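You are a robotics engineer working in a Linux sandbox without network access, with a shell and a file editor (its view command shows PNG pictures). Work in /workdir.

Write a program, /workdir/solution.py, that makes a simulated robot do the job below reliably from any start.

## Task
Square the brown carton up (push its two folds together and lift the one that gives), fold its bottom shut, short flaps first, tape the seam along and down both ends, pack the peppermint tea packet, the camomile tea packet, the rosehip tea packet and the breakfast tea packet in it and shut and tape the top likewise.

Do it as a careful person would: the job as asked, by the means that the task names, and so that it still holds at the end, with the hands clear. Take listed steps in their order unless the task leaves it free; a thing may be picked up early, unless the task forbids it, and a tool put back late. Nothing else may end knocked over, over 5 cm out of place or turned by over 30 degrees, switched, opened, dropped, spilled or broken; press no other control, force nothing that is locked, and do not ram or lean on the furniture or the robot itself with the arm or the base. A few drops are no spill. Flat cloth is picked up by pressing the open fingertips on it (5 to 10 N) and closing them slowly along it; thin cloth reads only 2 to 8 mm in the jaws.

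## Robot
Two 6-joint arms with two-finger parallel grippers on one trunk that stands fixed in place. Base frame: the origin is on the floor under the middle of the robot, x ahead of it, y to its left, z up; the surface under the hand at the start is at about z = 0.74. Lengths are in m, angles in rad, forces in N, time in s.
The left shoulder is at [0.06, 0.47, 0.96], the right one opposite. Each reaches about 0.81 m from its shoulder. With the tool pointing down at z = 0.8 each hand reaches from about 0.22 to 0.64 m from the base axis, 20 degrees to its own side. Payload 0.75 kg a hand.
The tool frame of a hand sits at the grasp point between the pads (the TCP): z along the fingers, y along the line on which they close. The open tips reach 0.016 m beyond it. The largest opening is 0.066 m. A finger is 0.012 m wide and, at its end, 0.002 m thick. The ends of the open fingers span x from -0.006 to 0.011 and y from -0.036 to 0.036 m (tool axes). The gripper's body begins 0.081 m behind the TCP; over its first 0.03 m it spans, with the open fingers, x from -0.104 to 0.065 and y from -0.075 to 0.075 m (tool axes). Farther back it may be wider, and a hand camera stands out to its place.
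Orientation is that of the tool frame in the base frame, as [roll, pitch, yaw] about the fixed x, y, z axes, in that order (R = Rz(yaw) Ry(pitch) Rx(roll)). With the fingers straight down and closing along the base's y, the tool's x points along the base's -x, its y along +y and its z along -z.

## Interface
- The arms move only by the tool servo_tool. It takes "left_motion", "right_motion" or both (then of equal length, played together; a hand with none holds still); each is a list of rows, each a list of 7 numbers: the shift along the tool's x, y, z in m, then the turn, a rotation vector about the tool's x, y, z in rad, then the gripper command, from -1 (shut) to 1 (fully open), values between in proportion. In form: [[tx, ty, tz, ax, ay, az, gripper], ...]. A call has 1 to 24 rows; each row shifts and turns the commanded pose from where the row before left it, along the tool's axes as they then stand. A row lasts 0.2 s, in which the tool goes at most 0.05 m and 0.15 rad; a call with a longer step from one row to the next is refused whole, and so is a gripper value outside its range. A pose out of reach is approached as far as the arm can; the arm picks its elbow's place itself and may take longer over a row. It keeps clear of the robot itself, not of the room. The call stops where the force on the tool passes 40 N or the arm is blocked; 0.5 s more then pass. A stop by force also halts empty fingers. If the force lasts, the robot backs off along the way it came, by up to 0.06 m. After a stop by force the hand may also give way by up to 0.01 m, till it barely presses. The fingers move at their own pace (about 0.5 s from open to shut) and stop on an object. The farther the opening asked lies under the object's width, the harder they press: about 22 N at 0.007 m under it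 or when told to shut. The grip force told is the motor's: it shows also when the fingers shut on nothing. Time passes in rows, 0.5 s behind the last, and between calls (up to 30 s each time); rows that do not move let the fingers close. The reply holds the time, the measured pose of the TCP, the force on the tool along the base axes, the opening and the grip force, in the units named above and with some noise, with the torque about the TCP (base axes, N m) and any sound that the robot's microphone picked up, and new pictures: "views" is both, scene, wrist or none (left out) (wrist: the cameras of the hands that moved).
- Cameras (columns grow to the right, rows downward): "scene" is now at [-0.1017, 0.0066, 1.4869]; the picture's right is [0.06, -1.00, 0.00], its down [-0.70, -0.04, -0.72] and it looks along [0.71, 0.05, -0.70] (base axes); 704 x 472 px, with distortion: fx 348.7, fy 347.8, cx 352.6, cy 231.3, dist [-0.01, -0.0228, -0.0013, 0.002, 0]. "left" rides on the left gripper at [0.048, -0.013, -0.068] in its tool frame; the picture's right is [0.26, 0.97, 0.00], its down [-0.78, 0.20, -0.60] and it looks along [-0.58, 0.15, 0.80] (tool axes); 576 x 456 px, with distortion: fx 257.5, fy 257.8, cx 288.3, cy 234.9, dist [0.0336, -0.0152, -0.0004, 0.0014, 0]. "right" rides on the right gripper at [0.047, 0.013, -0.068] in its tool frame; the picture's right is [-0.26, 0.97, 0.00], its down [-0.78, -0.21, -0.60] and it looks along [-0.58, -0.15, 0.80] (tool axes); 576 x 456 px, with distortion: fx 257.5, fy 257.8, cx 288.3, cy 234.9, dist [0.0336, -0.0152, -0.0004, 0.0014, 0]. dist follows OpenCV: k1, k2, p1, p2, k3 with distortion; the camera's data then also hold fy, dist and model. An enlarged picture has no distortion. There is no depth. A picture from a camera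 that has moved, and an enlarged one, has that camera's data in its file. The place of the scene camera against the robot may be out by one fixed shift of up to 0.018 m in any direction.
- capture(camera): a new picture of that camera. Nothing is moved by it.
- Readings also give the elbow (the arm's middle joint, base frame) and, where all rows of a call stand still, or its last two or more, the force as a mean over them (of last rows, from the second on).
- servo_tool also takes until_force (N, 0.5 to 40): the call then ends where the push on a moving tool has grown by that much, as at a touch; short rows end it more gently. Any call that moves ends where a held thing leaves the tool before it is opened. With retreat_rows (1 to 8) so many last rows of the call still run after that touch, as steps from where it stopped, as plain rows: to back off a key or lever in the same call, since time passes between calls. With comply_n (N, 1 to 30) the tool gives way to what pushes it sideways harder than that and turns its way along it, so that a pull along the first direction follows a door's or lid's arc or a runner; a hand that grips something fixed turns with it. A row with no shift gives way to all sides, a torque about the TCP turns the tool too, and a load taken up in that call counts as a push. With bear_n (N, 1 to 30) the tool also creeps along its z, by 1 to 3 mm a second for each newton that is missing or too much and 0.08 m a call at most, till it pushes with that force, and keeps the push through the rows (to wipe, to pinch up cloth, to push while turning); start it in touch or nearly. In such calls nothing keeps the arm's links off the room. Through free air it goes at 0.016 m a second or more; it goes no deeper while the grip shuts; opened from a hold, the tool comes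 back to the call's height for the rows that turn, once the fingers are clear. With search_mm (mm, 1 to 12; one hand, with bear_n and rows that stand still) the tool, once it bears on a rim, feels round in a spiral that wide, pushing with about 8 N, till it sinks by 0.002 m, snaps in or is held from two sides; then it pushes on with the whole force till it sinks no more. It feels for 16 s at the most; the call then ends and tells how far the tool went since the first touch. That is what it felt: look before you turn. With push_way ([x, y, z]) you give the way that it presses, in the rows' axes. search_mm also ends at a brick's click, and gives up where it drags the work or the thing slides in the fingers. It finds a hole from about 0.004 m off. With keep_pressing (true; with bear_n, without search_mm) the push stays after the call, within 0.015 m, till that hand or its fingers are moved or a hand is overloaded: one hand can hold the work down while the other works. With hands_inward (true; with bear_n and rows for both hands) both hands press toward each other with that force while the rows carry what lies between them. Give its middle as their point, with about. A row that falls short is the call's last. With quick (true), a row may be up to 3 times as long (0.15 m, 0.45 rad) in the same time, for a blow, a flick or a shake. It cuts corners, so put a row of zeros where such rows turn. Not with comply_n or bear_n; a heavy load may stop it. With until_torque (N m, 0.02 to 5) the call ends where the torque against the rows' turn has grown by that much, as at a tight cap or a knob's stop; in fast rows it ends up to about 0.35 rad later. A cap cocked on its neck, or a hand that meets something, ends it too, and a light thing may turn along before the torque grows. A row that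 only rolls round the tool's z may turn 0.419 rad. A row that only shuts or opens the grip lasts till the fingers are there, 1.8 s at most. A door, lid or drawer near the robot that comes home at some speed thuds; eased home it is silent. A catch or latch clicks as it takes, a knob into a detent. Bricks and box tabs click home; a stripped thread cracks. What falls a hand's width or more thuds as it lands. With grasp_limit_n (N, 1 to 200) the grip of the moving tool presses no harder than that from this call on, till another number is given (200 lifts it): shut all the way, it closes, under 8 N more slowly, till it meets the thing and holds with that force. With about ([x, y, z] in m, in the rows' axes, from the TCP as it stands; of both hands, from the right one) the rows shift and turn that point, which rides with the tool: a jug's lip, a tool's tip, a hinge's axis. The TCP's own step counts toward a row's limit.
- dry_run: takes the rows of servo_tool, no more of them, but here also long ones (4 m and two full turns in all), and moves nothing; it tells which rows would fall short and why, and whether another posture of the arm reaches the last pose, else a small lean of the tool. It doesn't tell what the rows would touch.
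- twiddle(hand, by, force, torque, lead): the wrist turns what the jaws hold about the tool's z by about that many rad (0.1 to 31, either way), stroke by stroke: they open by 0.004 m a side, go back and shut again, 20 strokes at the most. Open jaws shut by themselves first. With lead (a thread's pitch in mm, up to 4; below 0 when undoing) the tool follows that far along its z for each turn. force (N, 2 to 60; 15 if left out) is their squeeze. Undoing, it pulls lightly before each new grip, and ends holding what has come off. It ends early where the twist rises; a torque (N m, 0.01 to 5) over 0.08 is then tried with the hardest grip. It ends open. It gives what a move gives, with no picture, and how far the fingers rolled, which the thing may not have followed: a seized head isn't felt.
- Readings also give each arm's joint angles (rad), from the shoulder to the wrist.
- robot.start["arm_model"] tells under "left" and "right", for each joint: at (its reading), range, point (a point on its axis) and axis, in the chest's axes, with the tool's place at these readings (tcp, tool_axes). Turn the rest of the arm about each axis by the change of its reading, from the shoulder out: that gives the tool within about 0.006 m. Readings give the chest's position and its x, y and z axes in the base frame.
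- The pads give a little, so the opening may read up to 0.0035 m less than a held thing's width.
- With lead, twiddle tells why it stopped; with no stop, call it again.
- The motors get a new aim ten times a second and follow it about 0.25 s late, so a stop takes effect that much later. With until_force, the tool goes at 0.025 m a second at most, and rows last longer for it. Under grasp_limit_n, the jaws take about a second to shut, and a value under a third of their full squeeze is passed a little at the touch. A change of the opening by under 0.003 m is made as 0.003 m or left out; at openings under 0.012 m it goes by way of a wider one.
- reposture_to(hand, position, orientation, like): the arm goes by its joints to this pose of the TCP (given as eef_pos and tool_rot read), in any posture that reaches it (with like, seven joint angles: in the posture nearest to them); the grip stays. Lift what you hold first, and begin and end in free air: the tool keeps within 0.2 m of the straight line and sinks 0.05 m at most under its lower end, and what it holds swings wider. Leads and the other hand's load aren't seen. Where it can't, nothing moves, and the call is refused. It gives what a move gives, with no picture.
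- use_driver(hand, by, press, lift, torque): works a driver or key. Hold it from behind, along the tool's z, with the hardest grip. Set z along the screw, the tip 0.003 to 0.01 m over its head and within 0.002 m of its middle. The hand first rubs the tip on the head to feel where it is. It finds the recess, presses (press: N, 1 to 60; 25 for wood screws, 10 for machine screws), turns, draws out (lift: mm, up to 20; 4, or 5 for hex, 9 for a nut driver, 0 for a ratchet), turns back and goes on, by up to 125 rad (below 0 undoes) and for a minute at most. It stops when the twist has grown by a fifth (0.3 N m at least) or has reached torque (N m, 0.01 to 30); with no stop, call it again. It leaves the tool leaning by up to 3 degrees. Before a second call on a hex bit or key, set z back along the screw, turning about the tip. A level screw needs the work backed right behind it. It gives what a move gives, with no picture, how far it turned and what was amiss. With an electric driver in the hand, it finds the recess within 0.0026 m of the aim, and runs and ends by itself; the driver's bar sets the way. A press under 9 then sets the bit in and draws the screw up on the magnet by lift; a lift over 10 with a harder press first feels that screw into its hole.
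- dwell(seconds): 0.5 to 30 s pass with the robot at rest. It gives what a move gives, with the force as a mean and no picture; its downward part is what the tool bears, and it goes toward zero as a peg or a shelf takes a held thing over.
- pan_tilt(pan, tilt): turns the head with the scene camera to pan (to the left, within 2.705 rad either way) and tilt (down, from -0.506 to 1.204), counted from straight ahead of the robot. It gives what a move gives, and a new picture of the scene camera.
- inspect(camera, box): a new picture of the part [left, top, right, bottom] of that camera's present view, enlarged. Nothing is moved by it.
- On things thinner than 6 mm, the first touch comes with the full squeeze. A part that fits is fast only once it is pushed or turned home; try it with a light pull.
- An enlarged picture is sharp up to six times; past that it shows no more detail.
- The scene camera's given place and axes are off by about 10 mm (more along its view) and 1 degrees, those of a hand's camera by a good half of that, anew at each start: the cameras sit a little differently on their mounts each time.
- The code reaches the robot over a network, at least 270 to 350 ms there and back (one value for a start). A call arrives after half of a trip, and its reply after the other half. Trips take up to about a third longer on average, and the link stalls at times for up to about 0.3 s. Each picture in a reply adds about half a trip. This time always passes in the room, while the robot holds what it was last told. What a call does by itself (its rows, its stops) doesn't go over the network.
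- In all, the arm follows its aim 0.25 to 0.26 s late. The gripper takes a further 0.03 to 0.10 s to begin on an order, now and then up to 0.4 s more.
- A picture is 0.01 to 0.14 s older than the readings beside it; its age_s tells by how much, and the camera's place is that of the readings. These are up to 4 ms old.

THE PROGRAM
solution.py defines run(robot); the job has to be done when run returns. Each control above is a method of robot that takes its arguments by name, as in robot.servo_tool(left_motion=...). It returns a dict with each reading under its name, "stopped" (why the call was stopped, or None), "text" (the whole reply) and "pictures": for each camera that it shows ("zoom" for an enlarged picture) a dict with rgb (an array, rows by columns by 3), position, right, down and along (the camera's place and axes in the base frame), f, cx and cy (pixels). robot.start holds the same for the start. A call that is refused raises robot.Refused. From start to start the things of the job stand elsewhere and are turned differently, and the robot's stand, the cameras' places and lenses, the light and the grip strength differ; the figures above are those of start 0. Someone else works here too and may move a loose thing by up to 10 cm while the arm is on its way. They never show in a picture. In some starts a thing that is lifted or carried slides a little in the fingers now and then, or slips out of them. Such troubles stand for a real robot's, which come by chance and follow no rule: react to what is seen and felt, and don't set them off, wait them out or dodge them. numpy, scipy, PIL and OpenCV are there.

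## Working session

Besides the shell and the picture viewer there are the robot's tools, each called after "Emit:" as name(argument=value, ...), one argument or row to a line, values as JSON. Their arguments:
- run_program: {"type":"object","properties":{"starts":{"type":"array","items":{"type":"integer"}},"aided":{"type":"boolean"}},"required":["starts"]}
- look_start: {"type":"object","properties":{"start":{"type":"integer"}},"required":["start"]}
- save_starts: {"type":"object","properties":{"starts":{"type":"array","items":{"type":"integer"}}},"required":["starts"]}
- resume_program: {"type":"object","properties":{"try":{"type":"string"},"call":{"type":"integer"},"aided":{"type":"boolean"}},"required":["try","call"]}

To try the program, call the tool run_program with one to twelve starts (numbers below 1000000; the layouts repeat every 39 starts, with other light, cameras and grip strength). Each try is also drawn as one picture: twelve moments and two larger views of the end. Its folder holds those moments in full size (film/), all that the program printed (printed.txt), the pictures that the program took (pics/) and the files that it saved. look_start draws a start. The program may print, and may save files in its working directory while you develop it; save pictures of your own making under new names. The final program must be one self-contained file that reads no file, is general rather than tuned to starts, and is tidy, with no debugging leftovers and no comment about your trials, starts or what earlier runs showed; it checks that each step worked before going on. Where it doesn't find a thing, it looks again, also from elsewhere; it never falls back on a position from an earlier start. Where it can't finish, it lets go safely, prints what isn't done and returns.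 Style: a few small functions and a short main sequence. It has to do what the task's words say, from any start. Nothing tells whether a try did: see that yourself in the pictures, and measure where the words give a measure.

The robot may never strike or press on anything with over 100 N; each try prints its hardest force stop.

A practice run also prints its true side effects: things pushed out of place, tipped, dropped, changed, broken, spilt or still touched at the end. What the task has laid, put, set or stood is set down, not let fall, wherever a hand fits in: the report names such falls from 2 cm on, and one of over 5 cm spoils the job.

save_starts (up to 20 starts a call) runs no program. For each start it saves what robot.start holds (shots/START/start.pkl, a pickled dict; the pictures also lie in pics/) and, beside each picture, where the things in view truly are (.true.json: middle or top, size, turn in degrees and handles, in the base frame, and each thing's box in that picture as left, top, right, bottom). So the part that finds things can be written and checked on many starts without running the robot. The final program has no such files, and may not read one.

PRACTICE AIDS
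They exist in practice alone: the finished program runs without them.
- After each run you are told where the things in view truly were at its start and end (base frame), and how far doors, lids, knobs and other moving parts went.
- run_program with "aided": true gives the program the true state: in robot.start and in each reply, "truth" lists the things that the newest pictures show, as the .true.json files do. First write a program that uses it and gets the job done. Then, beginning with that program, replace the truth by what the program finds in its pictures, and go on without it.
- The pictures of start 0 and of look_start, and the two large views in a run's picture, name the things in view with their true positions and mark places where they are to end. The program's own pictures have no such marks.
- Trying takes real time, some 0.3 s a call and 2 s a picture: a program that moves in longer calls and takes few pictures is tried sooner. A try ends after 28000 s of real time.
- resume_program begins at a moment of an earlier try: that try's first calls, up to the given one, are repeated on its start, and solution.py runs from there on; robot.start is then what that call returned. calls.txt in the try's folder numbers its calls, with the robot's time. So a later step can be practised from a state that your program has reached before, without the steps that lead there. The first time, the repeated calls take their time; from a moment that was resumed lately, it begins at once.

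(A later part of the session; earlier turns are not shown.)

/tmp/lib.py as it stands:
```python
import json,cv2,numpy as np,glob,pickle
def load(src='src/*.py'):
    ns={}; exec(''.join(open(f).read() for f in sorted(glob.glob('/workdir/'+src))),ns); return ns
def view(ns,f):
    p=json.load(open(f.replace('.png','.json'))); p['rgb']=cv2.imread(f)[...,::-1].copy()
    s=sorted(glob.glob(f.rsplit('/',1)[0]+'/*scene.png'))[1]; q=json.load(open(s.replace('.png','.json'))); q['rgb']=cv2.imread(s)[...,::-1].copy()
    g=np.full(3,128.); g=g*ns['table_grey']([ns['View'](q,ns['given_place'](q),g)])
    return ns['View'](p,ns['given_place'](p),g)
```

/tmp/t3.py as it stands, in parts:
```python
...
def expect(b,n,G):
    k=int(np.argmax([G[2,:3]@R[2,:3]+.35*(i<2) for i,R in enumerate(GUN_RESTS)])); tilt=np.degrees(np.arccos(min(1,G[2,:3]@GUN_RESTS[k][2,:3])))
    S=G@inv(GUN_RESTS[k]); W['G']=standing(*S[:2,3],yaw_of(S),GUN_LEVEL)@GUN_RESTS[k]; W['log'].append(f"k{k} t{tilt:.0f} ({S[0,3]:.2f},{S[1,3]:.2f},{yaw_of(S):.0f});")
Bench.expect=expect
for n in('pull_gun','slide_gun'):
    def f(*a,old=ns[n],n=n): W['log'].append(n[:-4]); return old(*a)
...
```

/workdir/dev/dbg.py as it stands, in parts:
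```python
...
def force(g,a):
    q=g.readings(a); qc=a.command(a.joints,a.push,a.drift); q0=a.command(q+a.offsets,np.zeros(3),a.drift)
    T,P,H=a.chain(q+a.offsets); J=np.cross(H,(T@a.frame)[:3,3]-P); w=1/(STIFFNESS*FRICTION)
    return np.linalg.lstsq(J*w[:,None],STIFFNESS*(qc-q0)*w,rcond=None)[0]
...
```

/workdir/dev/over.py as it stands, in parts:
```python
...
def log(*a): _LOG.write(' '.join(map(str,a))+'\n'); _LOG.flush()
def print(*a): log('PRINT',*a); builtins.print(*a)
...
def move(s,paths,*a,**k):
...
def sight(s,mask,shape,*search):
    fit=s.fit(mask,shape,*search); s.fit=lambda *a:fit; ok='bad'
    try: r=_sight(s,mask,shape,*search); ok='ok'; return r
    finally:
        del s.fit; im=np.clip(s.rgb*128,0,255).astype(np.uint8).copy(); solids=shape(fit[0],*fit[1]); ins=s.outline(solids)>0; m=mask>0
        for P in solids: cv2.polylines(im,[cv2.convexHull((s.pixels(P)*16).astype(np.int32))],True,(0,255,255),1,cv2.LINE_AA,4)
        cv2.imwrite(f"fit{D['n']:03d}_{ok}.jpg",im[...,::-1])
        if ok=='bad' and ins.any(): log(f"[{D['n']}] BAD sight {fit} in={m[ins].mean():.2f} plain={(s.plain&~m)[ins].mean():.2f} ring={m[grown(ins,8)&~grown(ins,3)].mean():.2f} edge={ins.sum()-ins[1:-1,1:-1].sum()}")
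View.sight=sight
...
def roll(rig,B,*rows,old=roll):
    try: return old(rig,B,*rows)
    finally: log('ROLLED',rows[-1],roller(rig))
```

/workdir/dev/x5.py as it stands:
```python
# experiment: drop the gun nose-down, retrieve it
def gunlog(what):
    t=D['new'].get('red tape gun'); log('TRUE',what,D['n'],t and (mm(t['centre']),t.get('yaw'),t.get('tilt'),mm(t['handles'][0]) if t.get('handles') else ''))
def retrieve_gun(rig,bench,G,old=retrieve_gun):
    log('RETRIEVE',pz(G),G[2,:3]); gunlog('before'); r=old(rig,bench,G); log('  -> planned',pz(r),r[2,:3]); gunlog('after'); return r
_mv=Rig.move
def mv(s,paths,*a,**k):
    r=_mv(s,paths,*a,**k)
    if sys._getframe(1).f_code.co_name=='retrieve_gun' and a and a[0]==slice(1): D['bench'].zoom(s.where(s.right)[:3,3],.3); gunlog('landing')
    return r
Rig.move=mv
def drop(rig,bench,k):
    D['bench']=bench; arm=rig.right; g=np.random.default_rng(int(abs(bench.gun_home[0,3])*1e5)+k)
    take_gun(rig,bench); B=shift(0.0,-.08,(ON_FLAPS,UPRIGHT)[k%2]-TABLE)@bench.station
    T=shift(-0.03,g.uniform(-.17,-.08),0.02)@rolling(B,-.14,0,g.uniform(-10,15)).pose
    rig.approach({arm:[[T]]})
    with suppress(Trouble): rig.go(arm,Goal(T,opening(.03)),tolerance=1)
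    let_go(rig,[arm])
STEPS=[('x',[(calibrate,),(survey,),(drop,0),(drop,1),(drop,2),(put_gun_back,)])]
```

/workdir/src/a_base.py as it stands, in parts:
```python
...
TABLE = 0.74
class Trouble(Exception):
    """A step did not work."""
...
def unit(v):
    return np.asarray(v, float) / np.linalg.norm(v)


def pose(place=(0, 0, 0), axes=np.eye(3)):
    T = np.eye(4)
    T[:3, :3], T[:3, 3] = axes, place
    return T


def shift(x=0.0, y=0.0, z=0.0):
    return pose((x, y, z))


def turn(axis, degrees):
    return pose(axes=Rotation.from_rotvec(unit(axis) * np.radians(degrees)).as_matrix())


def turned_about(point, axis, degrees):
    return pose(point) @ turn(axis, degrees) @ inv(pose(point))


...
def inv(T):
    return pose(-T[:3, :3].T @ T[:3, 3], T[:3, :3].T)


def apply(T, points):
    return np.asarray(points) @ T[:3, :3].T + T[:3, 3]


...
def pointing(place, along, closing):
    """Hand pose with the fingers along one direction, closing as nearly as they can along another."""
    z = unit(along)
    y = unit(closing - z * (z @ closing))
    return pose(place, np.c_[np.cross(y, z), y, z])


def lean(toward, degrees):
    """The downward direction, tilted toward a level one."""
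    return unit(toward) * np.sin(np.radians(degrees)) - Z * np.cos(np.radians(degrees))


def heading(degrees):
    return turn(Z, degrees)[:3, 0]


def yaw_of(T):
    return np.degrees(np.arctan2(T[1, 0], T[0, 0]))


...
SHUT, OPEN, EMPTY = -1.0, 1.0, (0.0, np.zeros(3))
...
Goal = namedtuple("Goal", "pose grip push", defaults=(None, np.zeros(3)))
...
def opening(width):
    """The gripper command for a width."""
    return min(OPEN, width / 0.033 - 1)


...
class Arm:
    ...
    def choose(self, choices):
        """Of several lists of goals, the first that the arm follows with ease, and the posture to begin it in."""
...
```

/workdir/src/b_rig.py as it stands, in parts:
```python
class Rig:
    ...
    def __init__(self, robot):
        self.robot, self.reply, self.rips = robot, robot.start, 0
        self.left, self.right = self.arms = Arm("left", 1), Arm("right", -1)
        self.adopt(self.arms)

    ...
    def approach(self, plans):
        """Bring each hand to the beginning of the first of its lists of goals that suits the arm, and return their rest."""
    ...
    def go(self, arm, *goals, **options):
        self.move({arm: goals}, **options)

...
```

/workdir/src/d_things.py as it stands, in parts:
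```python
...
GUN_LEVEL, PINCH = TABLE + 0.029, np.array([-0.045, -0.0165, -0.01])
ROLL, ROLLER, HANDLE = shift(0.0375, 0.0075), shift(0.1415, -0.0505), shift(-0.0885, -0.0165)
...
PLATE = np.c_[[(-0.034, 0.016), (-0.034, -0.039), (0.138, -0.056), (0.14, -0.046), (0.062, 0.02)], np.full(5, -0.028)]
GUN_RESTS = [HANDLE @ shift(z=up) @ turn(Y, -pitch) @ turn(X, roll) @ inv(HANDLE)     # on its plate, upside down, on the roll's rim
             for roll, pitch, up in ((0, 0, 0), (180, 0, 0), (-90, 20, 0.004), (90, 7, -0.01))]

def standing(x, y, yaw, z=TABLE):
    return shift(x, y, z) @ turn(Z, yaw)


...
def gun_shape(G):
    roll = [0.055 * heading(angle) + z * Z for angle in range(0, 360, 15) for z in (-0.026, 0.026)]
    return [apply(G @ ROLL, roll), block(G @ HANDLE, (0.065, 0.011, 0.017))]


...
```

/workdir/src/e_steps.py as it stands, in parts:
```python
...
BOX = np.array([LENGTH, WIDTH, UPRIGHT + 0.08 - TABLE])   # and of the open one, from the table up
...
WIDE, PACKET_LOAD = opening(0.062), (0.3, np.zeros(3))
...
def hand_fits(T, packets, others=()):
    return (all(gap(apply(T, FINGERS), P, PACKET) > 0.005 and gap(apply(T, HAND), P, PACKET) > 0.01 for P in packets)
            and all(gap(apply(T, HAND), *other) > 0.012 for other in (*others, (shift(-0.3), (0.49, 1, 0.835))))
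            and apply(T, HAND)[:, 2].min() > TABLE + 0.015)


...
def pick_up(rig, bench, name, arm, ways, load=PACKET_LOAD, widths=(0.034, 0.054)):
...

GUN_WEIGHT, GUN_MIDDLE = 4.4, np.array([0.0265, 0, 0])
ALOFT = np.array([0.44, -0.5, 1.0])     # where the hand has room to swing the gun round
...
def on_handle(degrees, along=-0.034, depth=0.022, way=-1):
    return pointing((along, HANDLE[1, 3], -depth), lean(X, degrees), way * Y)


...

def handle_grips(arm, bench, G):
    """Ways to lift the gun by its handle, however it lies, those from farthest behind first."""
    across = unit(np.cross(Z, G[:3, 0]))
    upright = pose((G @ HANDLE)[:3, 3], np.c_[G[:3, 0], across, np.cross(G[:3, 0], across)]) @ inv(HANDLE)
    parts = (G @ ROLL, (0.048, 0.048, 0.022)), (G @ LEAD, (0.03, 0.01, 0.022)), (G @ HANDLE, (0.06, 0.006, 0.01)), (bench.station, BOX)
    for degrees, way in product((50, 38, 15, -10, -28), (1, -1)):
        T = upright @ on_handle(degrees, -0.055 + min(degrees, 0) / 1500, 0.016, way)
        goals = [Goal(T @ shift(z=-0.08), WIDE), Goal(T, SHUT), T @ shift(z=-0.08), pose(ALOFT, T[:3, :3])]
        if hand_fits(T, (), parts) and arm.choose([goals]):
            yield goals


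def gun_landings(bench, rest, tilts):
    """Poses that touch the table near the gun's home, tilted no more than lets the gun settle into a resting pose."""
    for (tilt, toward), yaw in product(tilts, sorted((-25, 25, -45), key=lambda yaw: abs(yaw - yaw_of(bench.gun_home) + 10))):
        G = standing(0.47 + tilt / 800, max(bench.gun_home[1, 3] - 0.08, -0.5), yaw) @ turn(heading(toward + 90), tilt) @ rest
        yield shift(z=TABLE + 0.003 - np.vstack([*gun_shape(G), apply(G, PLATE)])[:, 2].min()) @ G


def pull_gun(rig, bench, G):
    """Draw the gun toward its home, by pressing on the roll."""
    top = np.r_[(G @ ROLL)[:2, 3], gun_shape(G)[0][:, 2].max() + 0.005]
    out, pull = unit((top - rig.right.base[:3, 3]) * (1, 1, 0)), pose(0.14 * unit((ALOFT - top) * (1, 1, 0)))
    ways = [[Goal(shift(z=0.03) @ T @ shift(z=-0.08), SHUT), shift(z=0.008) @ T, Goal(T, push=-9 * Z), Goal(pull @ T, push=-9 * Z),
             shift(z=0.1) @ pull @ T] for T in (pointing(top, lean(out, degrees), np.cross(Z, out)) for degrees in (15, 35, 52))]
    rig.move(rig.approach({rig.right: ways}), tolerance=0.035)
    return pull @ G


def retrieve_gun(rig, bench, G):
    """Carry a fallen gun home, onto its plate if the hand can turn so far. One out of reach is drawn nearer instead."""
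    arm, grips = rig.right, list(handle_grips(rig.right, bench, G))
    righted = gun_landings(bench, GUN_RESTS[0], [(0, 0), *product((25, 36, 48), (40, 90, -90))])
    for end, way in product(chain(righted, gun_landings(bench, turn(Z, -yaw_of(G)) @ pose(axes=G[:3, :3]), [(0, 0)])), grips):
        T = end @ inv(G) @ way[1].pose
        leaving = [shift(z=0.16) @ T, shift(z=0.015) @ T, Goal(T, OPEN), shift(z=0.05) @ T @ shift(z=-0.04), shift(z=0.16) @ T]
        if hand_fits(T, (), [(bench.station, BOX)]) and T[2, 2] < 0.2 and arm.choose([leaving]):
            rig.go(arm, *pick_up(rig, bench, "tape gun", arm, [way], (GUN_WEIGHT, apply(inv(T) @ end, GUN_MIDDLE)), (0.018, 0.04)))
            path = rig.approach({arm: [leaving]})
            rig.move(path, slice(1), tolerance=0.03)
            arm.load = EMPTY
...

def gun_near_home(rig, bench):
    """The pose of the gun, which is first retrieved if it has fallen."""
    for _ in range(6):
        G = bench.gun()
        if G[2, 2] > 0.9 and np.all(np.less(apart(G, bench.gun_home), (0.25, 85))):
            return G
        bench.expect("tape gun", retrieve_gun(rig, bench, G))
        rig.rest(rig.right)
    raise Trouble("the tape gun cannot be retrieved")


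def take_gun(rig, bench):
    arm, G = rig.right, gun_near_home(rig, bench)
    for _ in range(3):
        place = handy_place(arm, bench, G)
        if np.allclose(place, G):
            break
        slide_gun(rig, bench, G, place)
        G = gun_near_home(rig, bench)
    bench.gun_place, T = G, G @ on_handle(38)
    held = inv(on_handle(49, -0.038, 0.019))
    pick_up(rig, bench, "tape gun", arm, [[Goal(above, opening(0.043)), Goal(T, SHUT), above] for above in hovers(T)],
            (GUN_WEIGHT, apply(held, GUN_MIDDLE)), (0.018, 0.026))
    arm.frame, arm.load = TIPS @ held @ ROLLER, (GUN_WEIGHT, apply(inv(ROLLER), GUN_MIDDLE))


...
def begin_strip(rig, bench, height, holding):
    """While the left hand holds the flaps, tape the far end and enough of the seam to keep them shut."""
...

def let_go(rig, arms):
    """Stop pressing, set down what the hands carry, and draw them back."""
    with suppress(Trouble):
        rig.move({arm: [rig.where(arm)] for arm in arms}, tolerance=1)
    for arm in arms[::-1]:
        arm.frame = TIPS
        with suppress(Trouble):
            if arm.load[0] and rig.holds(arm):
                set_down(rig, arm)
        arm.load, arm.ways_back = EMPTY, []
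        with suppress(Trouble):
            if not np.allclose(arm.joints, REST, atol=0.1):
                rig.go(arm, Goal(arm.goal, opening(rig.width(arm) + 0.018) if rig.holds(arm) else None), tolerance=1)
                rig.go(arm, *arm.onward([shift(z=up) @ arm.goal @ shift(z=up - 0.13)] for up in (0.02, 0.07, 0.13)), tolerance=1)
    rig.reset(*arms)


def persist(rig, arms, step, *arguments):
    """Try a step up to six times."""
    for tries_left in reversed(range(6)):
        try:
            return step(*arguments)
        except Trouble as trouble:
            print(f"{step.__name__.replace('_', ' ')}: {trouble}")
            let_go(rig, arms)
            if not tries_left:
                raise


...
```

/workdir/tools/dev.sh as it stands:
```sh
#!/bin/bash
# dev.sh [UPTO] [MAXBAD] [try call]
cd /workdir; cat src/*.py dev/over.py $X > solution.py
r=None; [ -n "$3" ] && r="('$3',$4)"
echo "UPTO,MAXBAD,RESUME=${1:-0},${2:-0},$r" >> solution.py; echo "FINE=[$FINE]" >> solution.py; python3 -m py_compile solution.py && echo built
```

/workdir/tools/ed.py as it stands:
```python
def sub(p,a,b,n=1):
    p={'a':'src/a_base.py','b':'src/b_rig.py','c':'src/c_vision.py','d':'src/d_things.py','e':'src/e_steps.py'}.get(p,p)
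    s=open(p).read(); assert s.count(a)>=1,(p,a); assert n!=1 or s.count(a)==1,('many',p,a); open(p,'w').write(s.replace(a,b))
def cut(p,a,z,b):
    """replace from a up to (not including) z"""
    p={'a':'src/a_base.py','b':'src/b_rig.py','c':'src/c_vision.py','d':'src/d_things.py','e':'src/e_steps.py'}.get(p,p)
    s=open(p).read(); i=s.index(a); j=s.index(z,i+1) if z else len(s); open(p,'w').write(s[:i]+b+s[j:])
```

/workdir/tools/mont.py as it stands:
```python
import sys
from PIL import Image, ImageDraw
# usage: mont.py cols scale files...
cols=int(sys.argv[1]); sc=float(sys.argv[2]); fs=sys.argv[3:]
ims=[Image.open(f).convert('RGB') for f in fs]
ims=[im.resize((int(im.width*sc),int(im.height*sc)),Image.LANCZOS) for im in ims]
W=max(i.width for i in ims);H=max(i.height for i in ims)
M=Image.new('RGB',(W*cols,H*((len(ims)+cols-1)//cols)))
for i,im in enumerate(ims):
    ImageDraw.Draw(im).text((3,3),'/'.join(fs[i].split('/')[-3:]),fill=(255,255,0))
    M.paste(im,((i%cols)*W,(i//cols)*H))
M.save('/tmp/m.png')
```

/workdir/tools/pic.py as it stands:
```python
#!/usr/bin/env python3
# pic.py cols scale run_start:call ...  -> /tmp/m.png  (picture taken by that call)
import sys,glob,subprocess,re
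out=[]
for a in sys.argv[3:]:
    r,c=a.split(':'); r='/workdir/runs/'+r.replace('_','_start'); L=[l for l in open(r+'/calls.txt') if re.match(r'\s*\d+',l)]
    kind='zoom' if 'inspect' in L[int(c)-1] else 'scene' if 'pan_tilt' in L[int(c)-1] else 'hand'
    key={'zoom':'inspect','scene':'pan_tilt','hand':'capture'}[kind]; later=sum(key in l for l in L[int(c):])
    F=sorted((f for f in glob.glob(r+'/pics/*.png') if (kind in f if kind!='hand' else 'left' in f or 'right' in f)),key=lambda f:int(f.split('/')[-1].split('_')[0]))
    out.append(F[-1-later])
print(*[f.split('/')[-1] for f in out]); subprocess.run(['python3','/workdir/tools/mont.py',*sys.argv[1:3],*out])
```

View /tmp/m.png

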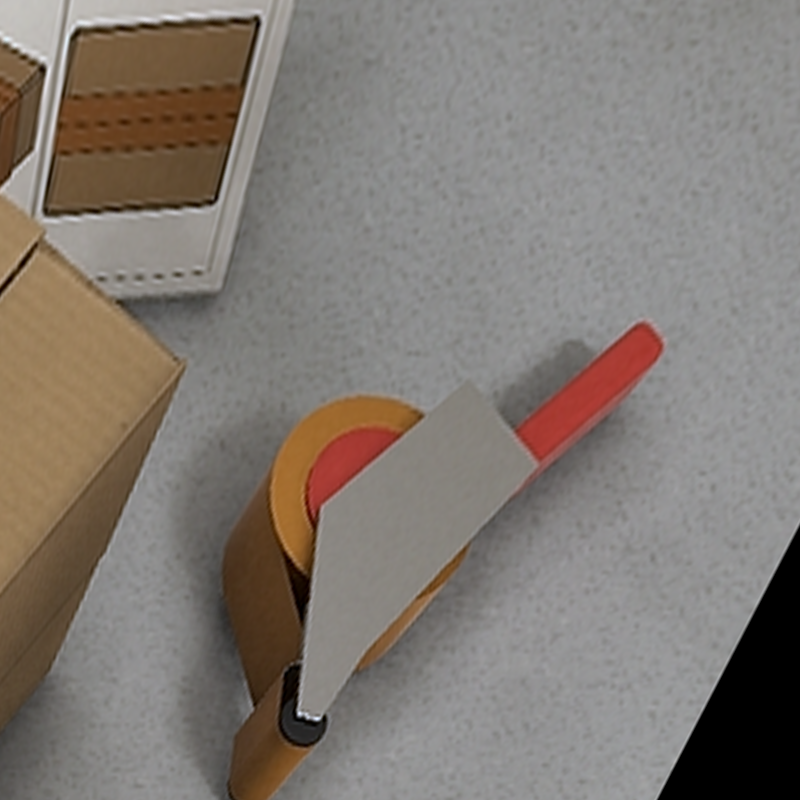

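```bash
cd /workdir && grep -E "^\s*\[(100|101)\]" runs/087_start172/log.txt | cut -c1-120; python3 - <<'E'
exec(open('tools/ed.py').read())
sub('d','(180, 0, 0)','(180, 4, -0.008)')
cut('e','def handle_grips','def gun_near_home','''def handle_grips(arm, bench, G):
    """Ways to lift the gun by its handle, whichever side it lies on, those from farthest behind first."""
    upright = G @ turned_about(HANDLE[:3, 3], X, 180 * (G[2, 2] < 0))
    parts = (G @ ROLL, (0.048, 0.048, 0.022)), (G @ HANDLE, (0.06, 0.006, 0.01)), (bench.station, BOX)
    for degrees, way in product((48, 38, 15, -10, -28), (1, -1)):
        T = upright @ on_handle(degrees, min(-0.055, degrees / 1000 - 0.065), 0.014, way)
        goals = [Goal(T @ shift(z=-0.08), WIDE), Goal(T, SHUT), T @ shift(z=-0.08), pose(ALOFT, T[:3, :3])]
        if hand_fits(T, (), parts) and arm.choose([goals]):
            yield goals


def gun_landings(home):
    """Poses to let go of the gun in: on its plate, or tilted so that it settles on that, or else upside down but easy to take."""
    yaws = sorted((-25, 25, -45), key=lambda yaw: abs(yaw + 10 - yaw_of(home)))
    for (rest, tilt), yaw in product(((0, 0), (0, 48), (1, 0)), yaws):
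        G = standing(0.47 + tilt / 800, max(home[1, 3] - 0.08, -0.5), yaw) @ turn(heading(128), tilt) @ GUN_RESTS[rest]
        yield shift(z=TABLE + 0.003 - np.vstack([*gun_shape(G), apply(G, PLATE)])[:, 2].min()) @ G


def nudge_gun(rig, place, travel, force):
    """Move the shut fingertips a little way from a place, bearing down with a force."""
    out = unit((place - rig.right.base[:3, 3]) * (1, 1, 0))
    ways = [[Goal(shift(z=0.07) @ T @ shift(z=-0.04), SHUT), shift(z=0.008) @ T, Goal(T, push=-force * Z),
             Goal(pose(travel) @ T, push=-force * Z), pose(travel + 0.1 * Z) @ T]
            for T in (pointing(place, lean(out, degrees), np.cross(Z, out)) for degrees in (15, 35, 52))]
    rig.move(rig.approach({rig.right: ways}), tolerance=0.035)
    return pose(travel)


def retrieve_gun(rig, bench, G):
    """Take a fallen gun one step on, and tell where to: tip it off its rim, carry it home, or else draw it within reach."""
    arm, hub = rig.right, (G @ ROLL)[:3, 3]
    if abs(G[2, 2]) < 0.5:
        return nudge_gun(rig, hub + 0.03 * Z + 0.065 * G[:3, 2], -0.1 * G[:3, 2], 0) @ G
    for end, way in product(gun_landings(bench.gun_home), handle_grips(arm, bench, G)):
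        T = end @ inv(G) @ way[1].pose
        leaving = [shift(z=0.16) @ T, shift(z=0.015) @ T, Goal(T, OPEN), shift(z=0.05) @ T @ shift(z=-0.04), shift(z=0.16) @ T]
        if hand_fits(T, (), [(bench.station, BOX)]) and T[2, 2] < 0.2 and arm.choose([leaving]):
            rig.go(arm, *pick_up(rig, bench, "tape gun", arm, [way], (GUN_WEIGHT, apply(inv(T) @ end, GUN_MIDDLE)), HANDLE_WIDTHS))
            path = rig.approach({arm: [leaving]})
            rig.move(path, slice(1), tolerance=0.03)
            arm.load = EMPTY
            rig.move(path, slice(1, None), tolerance=0.035)
            return end
    return nudge_gun(rig, hub + 0.032 * Z, 0.14 * unit((ALOFT - hub) * (1, 1, 0)), 9) @ G


''')
sub('e','GUN_WEIGHT, GUN_MIDDLE = 4.4, np.array([0.0265, 0, 0])','GUN_WEIGHT, GUN_MIDDLE, HANDLE_WIDTHS = 4.4, np.array([0.0265, 0, 0]), (0.018, 0.026)')
sub('e','apply(held, GUN_MIDDLE)), (0.018, 0.026))','apply(held, GUN_MIDDLE)), HANDLE_WIDTHS)')
sub('e','"""Try a step up to six times."""','"""Try a step up to six times, unless the same trouble has come up too often."""')
sub('e','''            let_go(rig, arms)
            if not tries_left:''','''            rig.troubles.append(str(trouble))
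            let_go(rig, arms)
            if not tries_left or rig.troubles.count(str(trouble)) > 12:''')
sub('b','self.robot, self.reply, self.rips = robot, robot.start, 0','self.robot, self.reply, self.rips, self.troubles = robot, robot.start, 0, []')
sub('/tmp/t3.py',"('pull_gun','slide_gun')","('nudge_gun','slide_gun')")
sub('/tmp/t3.py',"S=G@inv(GUN_RESTS[k]);","S=G@inv(GUN_RESTS[k]); k*=k<2;")
E
python3 /tmp/t3.py 50
python3 - <<'E'
s=open('/workdir/dev/x5.py').read()
s=s[:s.index('def drop(')]+'''def begin_strip(*a,old=begin_strip): D['bench']=a[1]; return old(*a)
def roll_up(rig,B,old=roll_up):
    k=D['case']=D.get('case',0)+1
    if k<=2:
        if k==2: roll(rig,B,(-.14,0,-8))
        log('DROP',k); rig.go(rig.right,Goal(rig.right.goal,opening(.03)),tolerance=1); raise Trouble('dropped')
    old(rig,B)
STEPS=STEPS[:2]+STEPS[-1:]
'''
open('/workdir/dev/x6.py','w').write(s)
E
sed -i 's/BAD sight {fit} in/BAD sight {fit[1]} in/' dev/over.py; X=dev/x6.py tools/dev.sh 0 1
```

```text
[100] L1394/1388/1373/944/930 r:646,-554,757 e=3,1,4 w=42 F=-0,1,3 
   [101] >> ['stopped in row 5 (right hand): the held thing left the tool; the commanded pose is now the measured one']
[101] L1394/1388/1373/947 r:636,-567,831 e=0,0,0 w=0 F=7,-0,-0 | 
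0.64 -0.50 -153 k1 ok nudge k1 t0 (0.50,-0.52,-153); lean15 k1 t0 (0.47,-0.50,-25); lean38 k0 t48 (0.53,-0.50,-36); lean38 0.4s
0.49 -0.41 131 k1 ok lean15 k1 t0 (0.47,-0.50,-25); lean38 k0 t48 (0.53,-0.50,-36); lean38 0.4s
0.74 -0.39 133 k2 FAIL the work is out of an arm's re nudge 0.0s
0.55 -0.40 80 k1 ok lean38 k0 t48 (0.53,-0.50,-36); lean38 0.2s
0.72 -0.42 -50 k3 FAIL the work is out of an arm's re nudge k0 t0 (0.79,-0.36,-50); nudge 0.0s
49 ok
built
```

```bash
cd /workdir && python3 - <<'E'
exec(open('tools/ed.py').read())
sub('e','product((48, 38, 15, -10, -28)','product((46, 38, 15, -10, -28)')
sub('e','0.065), 0.014, way)','0.065), 0.012, way)')
sub('e','(0, 48), (1, 0)','(0, 51), (1, 0)')
sub('e','''        return nudge_gun(rig, hub + 0.03 * Z + 0.065 * G[:3, 2], -0.1 * G[:3, 2], 0) @ G
''','''        toward = G[:3, 2] * np.sign((ALOFT - hub) @ G[:3, 2] - 0.1)
        return nudge_gun(rig, hub + 0.03 * Z - 0.065 * toward, 0.1 * toward, 0) @ G
''')
sub('e','for degrees in (15, 35, 52))]','for degrees in (15, 35, 48, 60))]')
sub('e','pose(travel + 0.1 * Z) @ T]','pose(travel + 0.08 * Z) @ T @ shift(z=-0.04)]')
E
python3 /tmp/t3.py 50; python3 - <<'E'
import sys; sys.path.insert(0,'/tmp')
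from t3 import *
G=standing(.743,-.389,133,GUN_LEVEL)@GUN_RESTS[2]; print((G@ROLL)[:3,3],G[:3,2])
E
```

```text
0.64 -0.50 -153 k1 ok nudge k1 t0 (0.50,-0.52,-153); lean15 k1 t0 (0.47,-0.50,-25); lean46 k0 t51 (0.53,-0.50,-38); lean38 0.4s
0.49 -0.41 131 k1 ok lean15 k1 t0 (0.47,-0.50,-25); lean46 k0 t51 (0.53,-0.50,-38); lean38 0.3s
0.74 -0.39 133 k2 ok nudge k0 t0 (0.67,-0.46,133); nudge k0 t0 (0.54,-0.50,133); lean15 k0 t0 (0.47,-0.50,-25); lean38 0.2s
0.55 -0.40 80 k1 ok lean46 k0 t51 (0.53,-0.50,-38); lean38 0.2s
50 ok
[ 0.72907655 -0.34987532  0.79354192] [-7.31353702e-01 -6.81998360e-01  2.08653677e-16]
```

```bash
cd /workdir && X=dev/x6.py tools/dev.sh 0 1
```

```text
built
```

Emit:
run_program(
  starts=[172,177,159],
  aided=true,
)

```text
start 172: the program ran to its end; ended at 954 s after 428 calls; force stops 0; side effects: tea carton back bottom is still touched; tea carton front bottom is still touched; picture: runs/088_start172/film.png
truly, at the start (base frame, m): brown carton middle [0.343, -0.053, 0.742], turned -74.0 degrees; peppermint tea packet middle [0.341, 0.193, 0.759], turned 104.0 degrees; brown carton inside top [0.302, -0.065, 0.818], turned -74.0 degrees; camomile tea packet middle [0.273, 0.33, 0.759], turned 9.0 degrees; rosehip tea packet middle [0.509, 0.073, 0.759], turned -30.0 degrees; breakfast tea packet middle [0.475, 0.303, 0.759], turned 97.0 degrees; brown carton left wall middle [0.333, -0.019, 0.748], turned to 2.0 degrees (shut 90.0, open 0.0); brown carton left top flap middle [0.412, 0.004, 0.748], turned to 0.0 degrees (shut 90.0, open 0.0); brown carton front top flap middle [0.425, -0.028, 0.742], turned to 0.0 degrees (shut 90.0, open 0.0); brown carton left bottom flap middle [0.254, -0.043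, 0.748], turned to 0.0 degrees (shut 90.0, open 0.0); brown carton front bottom flap middle [0.26, -0.077, 0.742], turned to 0.0 degrees (shut 90.0, open 0.0); brown carton back wall middle [0.385, -0.197, 0.751], turned to 178.0 degrees (shut 90.0, open 0.0); brown carton back top flap middle [0.468, -0.172, 0.751], turned to 0.0 degrees (shut 90.0, open 0.0); brown carton back bottom flap middle [0.302, -0.221, 0.751], turned to 0.0 degrees (shut 90.0, open 0.0); leaflet middle [0.71, -0.028, 0.873], turned -88.0 degrees
truly, at the end (base frame, m): brown carton middle [0.422, -0.064, 0.864], turned 146.0 degrees; peppermint tea packet middle [0.301, 0.232, 0.759], turned -89.0 degrees; brown carton inside top [0.379, -0.128, 0.906], turned 146.0 degrees; camomile tea packet middle [0.273, 0.33, 0.759], turned 9.0 degrees; rosehip tea packet middle [0.373, 0.349, 0.759], turned -91.0 degrees; breakfast tea packet middle [0.475, 0.303, 0.759], turned 97.0 degrees; brown carton right bottom flap middle [0.314, -0.086, 0.908], turned to 90.0 degrees (shut 90.0, open 0.0); brown carton right wall middle [0.284, -0.063, 0.864], turned to 87.5 degrees (shut 90.0, open 0.0); brown carton back bottom flap middle [0.352, -0.156, 0.912], turned to 90.3 degrees (shut 90.0, open 0.0); brown carton front bottom flap middle [0.4, -0.096, 0.913], turned to 88.8 degrees (shut 90.0, open 0.0); brown carton back wall middle [0.33, -0.187, 0.864], turned to 92.5 degrees (shut 90.0, open 0.0); brown carton right top flap middle [0.284, -0.063, 0.781], turned to -0.0 degrees (shut 90.0, open 0.0); brown carton left bottom flap middle [0.438, -0.166, 0.908], turned to 90.0 degrees (shut 90.0, open 0.0); brown carton back top flap middle [0.331, -0.187, 0.778], turned to 1.4 degrees (shut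 90.0, open 0.0); brown carton front top flap middle [0.422, -0.064, 0.778], turned to 0.2 degrees (shut 90.0, open 0.0); brown carton left top flap middle [0.469, -0.189, 0.782], turned to -0.5 degrees (shut 90.0, open 0.0)
truly, parts that move: brown carton left wall turns from 90 (shut) to 0 (open) degrees: 2 at the start, 2 to 135 on the way, 87.5 at the end; brown carton left top flap turns from 90 (shut) to 0 (open) degrees: 0 at the start, -0.7 to 0 on the way, -0.5 at the end; brown carton front top flap turns from 90 (shut) to 0 (open) degrees: 0 at the start, -1 to 1.5 on the way, 0.2 at the end; brown carton left bottom flap turns from 90 (shut) to 0 (open) degrees: 0 at the start, 0 to 102.5 on the way, 90 at the end; brown carton front bottom flap turns from 90 (shut) to 0 (open) degrees: 0 at the start, -1.5 to 90.6 on the way, 88.8 at the end; brown carton back wall turns from 90 (shut) to 0 (open) degrees: 178 at the start, 45 to 178 on the way, 92.5 at the end; brown carton back top flap turns from 90 (shut) to 0 (open) degrees: 0 at the start, -0.3 to 2.2 on the way, 1.4 at the end; brown carton back bottom flap turns from 90 (shut) to 0 (open) degrees: 0 at the start, -1.5 to 90.3 on the way, 90.3 at the end
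begin strip: dropped
begin strip: dropped
begin strip: the tape gun is nowhere to be seen
begin strip: the tape gun is nowhere to be seen
begin strip: the tape gun is nowhere to be seen
begin strip: the tape gun is nowhere to be seen
seal: the tape gun is nowhere to be seen
begin strip: the tape gun is nowhere to be seen
begin strip: the tape gun is nowhere to be seen
begin strip: the tape gun is nowhere to be seen
begin strip: the tape gun is nowhere to be seen
begin strip: the tape gun is nowhere to be seen
begin strip: the tape gun is nowhere to be seen

start 177: the program ran to its end; ended at 1031 s after 427 calls; force stops 0; side effects: tea carton back bottom is still touched; tea carton front bottom is still touched; picture: runs/088_start177/film.png
truly, at the start (base frame, m): brown carton middle [0.421, -0.065, 0.742], turned -90.0 degrees; peppermint tea packet middle [0.513, 0.145, 0.759], turned 112.0 degrees; brown carton inside top [0.379, -0.066, 0.818], turned -90.0 degrees; camomile tea packet middle [0.391, 0.203, 0.759], turned 142.0 degrees; rosehip tea packet middle [0.612, 0.119, 0.759], turned -65.0 degrees; breakfast tea packet middle [0.517, 0.277, 0.759], turned -174.0 degrees; brown carton left bottom flap middle [0.338, -0.031, 0.748], turned to 0.0 degrees (shut 90.0, open 0.0); brown carton front bottom flap middle [0.335, -0.066, 0.742], turned to 0.0 degrees (shut 90.0, open 0.0); brown carton left wall middle [0.421, -0.03, 0.748], turned to 2.0 degrees (shut 90.0, open 0.0); brown carton back bottom flap middle [0.336, -0.216, 0.751], turned to 0.0 degrees (shut 90.0, open 0.0); brown carton left top flap middle [0.503, -0.029, 0.748], turned to 0.0 degrees (shut 90.0, open 0.0); brown carton back wall middle [0.422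, -0.215, 0.751], turned to 178.0 degrees (shut 90.0, open 0.0); brown carton front top flap middle [0.507, -0.064, 0.742], turned to 0.0 degrees (shut 90.0, open 0.0); brown carton back top flap middle [0.509, -0.214, 0.751], turned to 0.0 degrees (shut 90.0, open 0.0)
truly, at the end (base frame, m): brown carton middle [0.423, -0.06, 0.864], turned 147.0 degrees; peppermint tea packet middle [0.444, 0.405, 0.759], turned -89.0 degrees; brown carton inside top [0.381, -0.125, 0.906], turned 147.0 degrees; camomile tea packet middle [0.371, 0.345, 0.759], turned -90.0 degrees; rosehip tea packet middle [0.297, 0.222, 0.759], turned 90.0 degrees; breakfast tea packet middle [0.517, 0.277, 0.759], turned -174.0 degrees; brown carton right bottom flap middle [0.316, -0.084, 0.908], turned to 90.0 degrees (shut 90.0, open 0.0); brown carton right wall middle [0.285, -0.062, 0.864], turned to 87.4 degrees (shut 90.0, open 0.0); brown carton back bottom flap middle [0.354, -0.153, 0.912], turned to 90.3 degrees (shut 90.0, open 0.0); brown carton front bottom flap middle [0.402, -0.092, 0.913], turned to 89.0 degrees (shut 90.0, open 0.0); brown carton back wall middle [0.334, -0.185, 0.864], turned to 92.6 degrees (shut 90.0, open 0.0); brown carton right top flap middle [0.285, -0.062, 0.781], turned to -0.0 degrees (shut 90.0, open 0.0); brown carton left bottom flap middle [0.441, -0.162, 0.908], turned to 90.0 degrees (shut 90.0, open 0.0); brown carton back top flap middle [0.334, -0.184, 0.778], turned to 2.0 degrees (shut 90.0, open 0.0); brown carton front top flap middle [0.423, -0.06, 0.778], turned to -0.6 degrees (shut 90.0, open 0.0); brown carton left top flap middle [0.471, -0.184, 0.782], turned to 0.8 degrees (shut 90.0, open 0.0)
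truly, parts that move: brown carton left bottom flap turns from 90 (shut) to 0 (open) degrees: 0 at the start, 0 to 102.6 on the way, 90 at the end; brown carton front bottom flap turns from 90 (shut) to 0 (open) degrees: 0 at the start, -1.5 to 90.6 on the way, 89 at the end; brown carton left wall turns from 90 (shut) to 0 (open) degrees: 2 at the start, 2 to 135 on the way, 87.4 at the end; brown carton back bottom flap turns from 90 (shut) to 0 (open) degrees: 0 at the start, -1.5 to 90.3 on the way, 90.3 at the end; brown carton left top flap turns from 90 (shut) to 0 (open) degrees: 0 at the start, 0 to 1 on the way, 0.8 at the end; brown carton back wall turns from 90 (shut) to 0 (open) degrees: 178 at the start, 45 to 178 on the way, 92.6 at the end; brown carton front top flap turns from 90 (shut) to 0 (open) degrees: 0 at the start, -1.1 to 1.3 on the way, -0.6 at the end; brown carton back top flap turns from 90 (shut) to 0 (open) degrees: 0 at the start, -0.1 to 3.1 on the way, 2 at the end
begin strip: dropped
begin strip: the tape gun is not in the hand
begin strip: the tape gun is not in the hand
begin strip: the tape gun is not in the hand
begin strip: the tape gun is not in the hand
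begin strip: the tape gun is not in the hand
seal: the tape gun is not in the hand
begin strip: the tape gun is not in the hand
begin strip: the tape gun is not in the hand
begin strip: the tape gun is not in the hand
begin strip: the tape gun is not in the hand
begin strip: the tape gun is not in the hand
begin strip: the tape gun is not in the hand

start 159: the program ran to its end; ended at 795 s after 302 calls; force stops 0; side effects: none; picture: runs/088_start159/film.png
truly, at the start (base frame, m): brown carton middle [0.475, -0.07, 0.742], turned -90.0 degrees; peppermint tea packet middle [0.435, 0.124, 0.759], turned 3.0 degrees; brown carton inside top [0.433, -0.07, 0.818], turned -90.0 degrees; camomile tea packet middle [0.302, 0.191, 0.759], turned -92.0 degrees; rosehip tea packet middle [0.354, 0.315, 0.759], turned -22.0 degrees; breakfast tea packet middle [0.511, 0.242, 0.759], turned -30.0 degrees; brown carton left bottom flap middle [0.393, -0.035, 0.748], turned to 0.0 degrees (shut 90.0, open 0.0); brown carton front bottom flap middle [0.389, -0.07, 0.742], turned to 0.0 degrees (shut 90.0, open 0.0); brown carton back bottom flap middle [0.389, -0.22, 0.751], turned to 0.0 degrees (shut 90.0, open 0.0); brown carton left wall middle [0.475, -0.035, 0.748], turned to 2.0 degrees (shut 90.0, open 0.0); brown carton back wall middle [0.475, -0.22, 0.751], turned to 178.0 degrees (shut 90.0, open 0.0); brown carton left top flap middle [0.557, -0.035, 0.748], turned to 0.0 degrees (shut 90.0, open 0.0); brown carton front top flap middle [0.561, -0.07, 0.742], turned to 0.0 degrees (shut 90.0, open 0.0); brown carton back top flap middle [0.561, -0.22, 0.751], turned to 0.0 degrees (shut 90.0, open 0.0)
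truly, at the end (base frame, m): brown carton middle [0.434, -0.058, 0.864], turned 143.0 degrees; peppermint tea packet middle [0.456, 0.382, 0.759], turned -90.0 degrees; brown carton inside top [0.388, -0.12, 0.906], turned 143.0 degrees; camomile tea packet middle [0.302, 0.191, 0.759], turned -92.0 degrees; rosehip tea packet middle [0.354, 0.315, 0.759], turned -22.0 degrees; breakfast tea packet middle [0.511, 0.242, 0.759], turned -30.0 degrees; red tape gun middle [0.526, -0.48, 0.769], turned 9.0 degrees; brown carton back wall middle [0.337, -0.178, 0.864], turned to 92.6 degrees (shut 90.0, open 0.0); brown carton back bottom flap middle [0.359, -0.147, 0.912], turned to 90.2 degrees (shut 90.0, open 0.0); brown carton left bottom flap middle [0.445, -0.161, 0.908], turned to 89.9 degrees (shut 90.0, open 0.0); brown carton left wall middle [0.475, -0.185, 0.864], turned to 87.4 degrees (shut 90.0, open 0.0)
truly, parts that move: brown carton left bottom flap turns from 90 (shut) to 0 (open) degrees: 0 at the start, 0 to 105.6 on the way, 89.9 at the end; brown carton front bottom flap turns from 90 (shut) to 0 (open) degrees: 0 at the start, -1.5 to 90.7 on the way, 90.2 at the end; brown carton back bottom flap turns from 90 (shut) to 0 (open) degrees: 0 at the start, -1.3 to 90.3 on the way, 90.2 at the end; brown carton left wall turns from 90 (shut) to 0 (open) degrees: 2 at the start, 2 to 135 on the way, 87.4 at the end; brown carton back wall turns from 90 (shut) to 0 (open) degrees: 178 at the start, 45 to 178 on the way, 92.6 at the end; brown carton left top flap turns from 90 (shut) to 0 (open) degrees: 0 at the start, -0.2 to 0 on the way, -0.2 at the end; brown carton front top flap turns from 90 (shut) to 0 (open) degrees: 0 at the start, -0.9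 to 1.7 on the way, 0.3 at the end; brown carton back top flap turns from 90 (shut) to 0 (open) degrees: 0 at the start, 0 to 1.8 on the way, 1.3 at the end
begin strip: dropped
begin strip: dropped
The carton is packed and taped.
```

```bash
cd /workdir; for s in 172 177 159; do echo "##### $s"; sed -n '/=== 8/,$p' runs/088_start$s/log.txt | grep -E "===|DROP|RETRIEVE|TRUE [al]|PRINT|BAD|>>|TAPE|Error|END" | grep -v "heard: rip" | cut -c1-120 | head -70; done
```

```text
##### 172
=== 8 seal (0.908,) call 123 t=338.4
[126] TAPE seam True 23 33 38 40 54 78 181 157 40 57 34 23
[126] TAPE near False 6 1 3
DROP 1
   [178] >> ['heard: thud']
PRINT begin strip: dropped
RETRIEVE 716,-518,159 [ 0.07   0.    -0.998]
TRUE after 191 ('590,-517,767', 169.0, 176, '678,-552,761')
RETRIEVE 585,-514,168 [ 0.07   0.    -0.998]
TRUE landing 208 ('458,-530,776', -25.0, 176, '381,-476,783')
TRUE after 211 ('454,-527,767', -24.0, 176, '376,-473,761')
RETRIEVE 452,-527,-26 [ 0.07   0.    -0.998]
TRUE landing 231 ('549,-498,853', -27.0, 40, '470,-474,900')
TRUE after 234 ('527,-526,769', -27.0, 0, '436,-499,769')
[237] BAD sight [  0.528  -0.525 -26.909] in=0.91 plain=0.02 ring=0.10 edge=44
DROP 2
   [256] >> ['heard: thud']
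PRINT begin strip: dropped
PRINT begin strip: the tape gun is nowhere to be seen
PRINT begin strip: the tape gun is nowhere to be seen
PRINT begin strip: the tape gun is nowhere to be seen
PRINT begin strip: the tape gun is nowhere to be seen
PRINT seal: the tape gun is nowhere to be seen
[335] TAPE seam True 59 30 44 52 52 97 103 103 54 57 51 19
[335] TAPE near False 4 0 3
PRINT begin strip: the tape gun is nowhere to be seen
PRINT begin strip: the tape gun is nowhere to be seen
PRINT begin strip: the tape gun is nowhere to be seen
PRINT begin strip: the tape gun is nowhere to be seen
PRINT begin strip: the tape gun is nowhere to be seen
PRINT begin strip: the tape gun is nowhere to be seen
END 428
##### 177
=== 8 seal (0.908,) call 138 t=367.0
[141] TAPE seam False 22 31 31 36 6 28 155 134 17 48 40 28
DROP 1
   [181] >> ['heard: thud']
PRINT begin strip: dropped
[189] BAD sight [  0.572  -0.399 -36.33 ] in=0.76 plain=0.13 ring=0.42 edge=0
[191] BAD sight [  0.604  -0.421 -39.034] in=0.74 plain=0.15 ring=0.36 edge=0
RETRIEVE 590,-433,-38 [ 0.342 -0.94   0.   ]
TRUE after 193 ('477,-375,827', 111.0, 90, '495,-421,908')
[195] BAD sight [  0.524  -0.397 124.576] in=0.76 plain=0.10 ring=0.38 edge=0
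[197] BAD sight [  0.529  -0.4   124.272] in=0.76 plain=0.10 ring=0.37 edge=0
RETRIEVE 526,-393,124 [0. 0. 1.]
PRINT begin strip: the tape gun is not in the hand
[213] BAD sight [  0.528  -0.4   124.368] in=0.76 plain=0.10 ring=0.36 edge=0
[215] BAD sight [  0.527  -0.398 124.319] in=0.76 plain=0.10 ring=0.38 edge=0
RETRIEVE 529,-395,124 [0. 0. 1.]
PRINT begin strip: the tape gun is not in the hand
[231] BAD sight [  0.528  -0.399 124.249] in=0.76 plain=0.10 ring=0.38 edge=0
[233] BAD sight [  0.526  -0.398 124.505] in=0.76 plain=0.10 ring=0.38 edge=0
RETRIEVE 527,-394,125 [0. 0. 1.]
PRINT begin strip: the tape gun is not in the hand
[249] BAD sight [  0.527  -0.399 124.31 ] in=0.76 plain=0.10 ring=0.37 edge=0
[251] BAD sight [  0.528  -0.4   124.55 ] in=0.76 plain=0.10 ring=0.37 edge=0
RETRIEVE 529,-397,125 [0. 0. 1.]
PRINT begin strip: the tape gun is not in the hand
[267] BAD sight [  0.527  -0.398 124.465] in=0.76 plain=0.10 ring=0.39 edge=0
[269] BAD sight [  0.528  -0.4   124.194] in=0.76 plain=0.10 ring=0.36 edge=0
RETRIEVE 526,-393,124 [0. 0. 1.]
PRINT begin strip: the tape gun is not in the hand
PRINT seal: the tape gun is not in the hand
[304] TAPE seam True 50 58 43 55 42 95 102 103 58 58 46 20
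[304] TAPE near False 1 3 1
[321] BAD sight [  0.528  -0.399 124.652] in=0.75 plain=0.10 ring=0.38 edge=0
[323] BAD sight [  0.527  -0.398 124.642] in=0.75 plain=0.10 ring=0.39 edge=0
RETRIEVE 531,-399,125 [0. 0. 1.]
PRINT begin strip: the tape gun is not in the hand
[339] BAD sight [  0.527  -0.398 124.311] in=0.75 plain=0.10 ring=0.38 edge=0
[341] BAD sight [  0.527  -0.4   124.495] in=0.75 plain=0.10 ring=0.37 edge=0
RETRIEVE 531,-399,126 [0. 0. 1.]
PRINT begin strip: the tape gun is not in the hand
[357] BAD sight [  0.528  -0.4   124.742] in=0.75 plain=0.10 ring=0.37 edge=0
[359] BAD sight [  0.527  -0.399 124.691] in=0.75 plain=0.10 ring=0.38 edge=0
RETRIEVE 531,-399,125 [0. 0. 1.]
PRINT begin strip: the tape gun is not in the hand
[375] BAD sight [  0.527  -0.399 124.513] in=0.75 plain=0.10 ring=0.38 edge=0
[377] BAD sight [  0.526  -0.399 124.49 ] in=0.75 plain=0.10 ring=0.38 edge=0
RETRIEVE 529,-397,124 [0. 0. 1.]
PRINT begin strip: the tape gun is not in the hand
[393] BAD sight [  0.526  -0.398 124.871] in=0.75 plain=0.10 ring=0.39 edge=0
[395] BAD sight [  0.526  -0.398 124.87 ] in=0.75 plain=0.10 ring=0.39 edge=0
RETRIEVE 530,-398,125 [0. 0. 1.]
PRINT begin strip: the tape gun is not in the hand
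[411] BAD sight [  0.526  -0.398 124.647] in=0.75 plain=0.10 ring=0.39 edge=0
[413] BAD sight [  0.527  -0.399 124.79 ] in=0.75 plain=0.10 ring=0.38 edge=0
RETRIEVE 531,-399,125 [0. 0. 1.]
PRINT begin strip: the tape gun is not in the hand
END 427
##### 159
=== 8 seal (0.908,) call 109 t=304.3
[112] TAPE seam True 27 36 40 43 20 55 199 163 19 64 45 39
[112] TAPE near False 10 2 2
DROP 1
   [152] >> ['heard: thud']
PRINT begin strip: dropped
[160] BAD sight [   0.612   -0.329 -169.763] in=0.82 plain=0.01 ring=0.03 edge=67
RETRIEVE 611,-329,-170 [0. 0. 1.]
TRUE after 165 ('531,-407,769', -156.0, 0, '610,-354,769')
RETRIEVE 526,-410,-155 [0. 0. 1.]
TRUE landing 181 ('474,-494,785', -24.0, 7, '382,-471,796')
TRUE after 184 ('468,-493,769', -24.0, 0, '376,-470,769')
DROP 2
   [203] >> ['heard: thud']
PRINT begin strip: dropped
RETRIEVE 741,-331,105 [0. 0. 1.]
TRUE after 216 ('677,-352,769', 136.0, 0, '757,-404,769')
RETRIEVE 671,-354,137 [0. 0. 1.]
TRUE after 221 ('641,-358,769', 152.0, 0, '731,-388,769')
RETRIEVE 635,-362,153 [0. 0. 1.]
TRUE after 226 ('599,-371,769', 164.0, 0, '694,-380,769')
RETRIEVE 594,-374,164 [0. 0. 1.]
TRUE landing 243 ('478,-493,779', -24.0, 4, '385,-471,785')
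TRUE after 246 ('475,-493,769', -24.0, 0, '382,-471,769')
   [271] >> ['heard: snap']
[285] TAPE seam True 42 39 35 29 21 14 14 19 26 34 37 42
[285] TAPE near True 58 51 45
[288] TAPE far True 34 33 36
=== 9 put_gun_back () call 288 t=771.3
PRINT The carton is packed and taped.
END 302
```

```bash
cd /workdir; sed -n 262,272p runs/088_start172/calls.txt | tr '\n' ';'; python3 tools/pic.py 3 0.75 088_172:265 088_172:267 088_172:270 088_177:191 088_177:197 088_177:196
```

```text
262 658.0 s inspect;263 660.4 s inspect;264 661.9 s pan_tilt;265 663.8 s pan_tilt;266 665.9 s pan_tilt;267 667.7 s pan_tilt;268 670.3 s servo_tool;269 670.6 s capture;270 673.3 s servo_tool;271 674.6 s servo_tool;272 675.8 s servo_tool;303_scene.png 305_scene.png 307_right.png 224_zoom.png 230_zoom.png 229_scene.png
```

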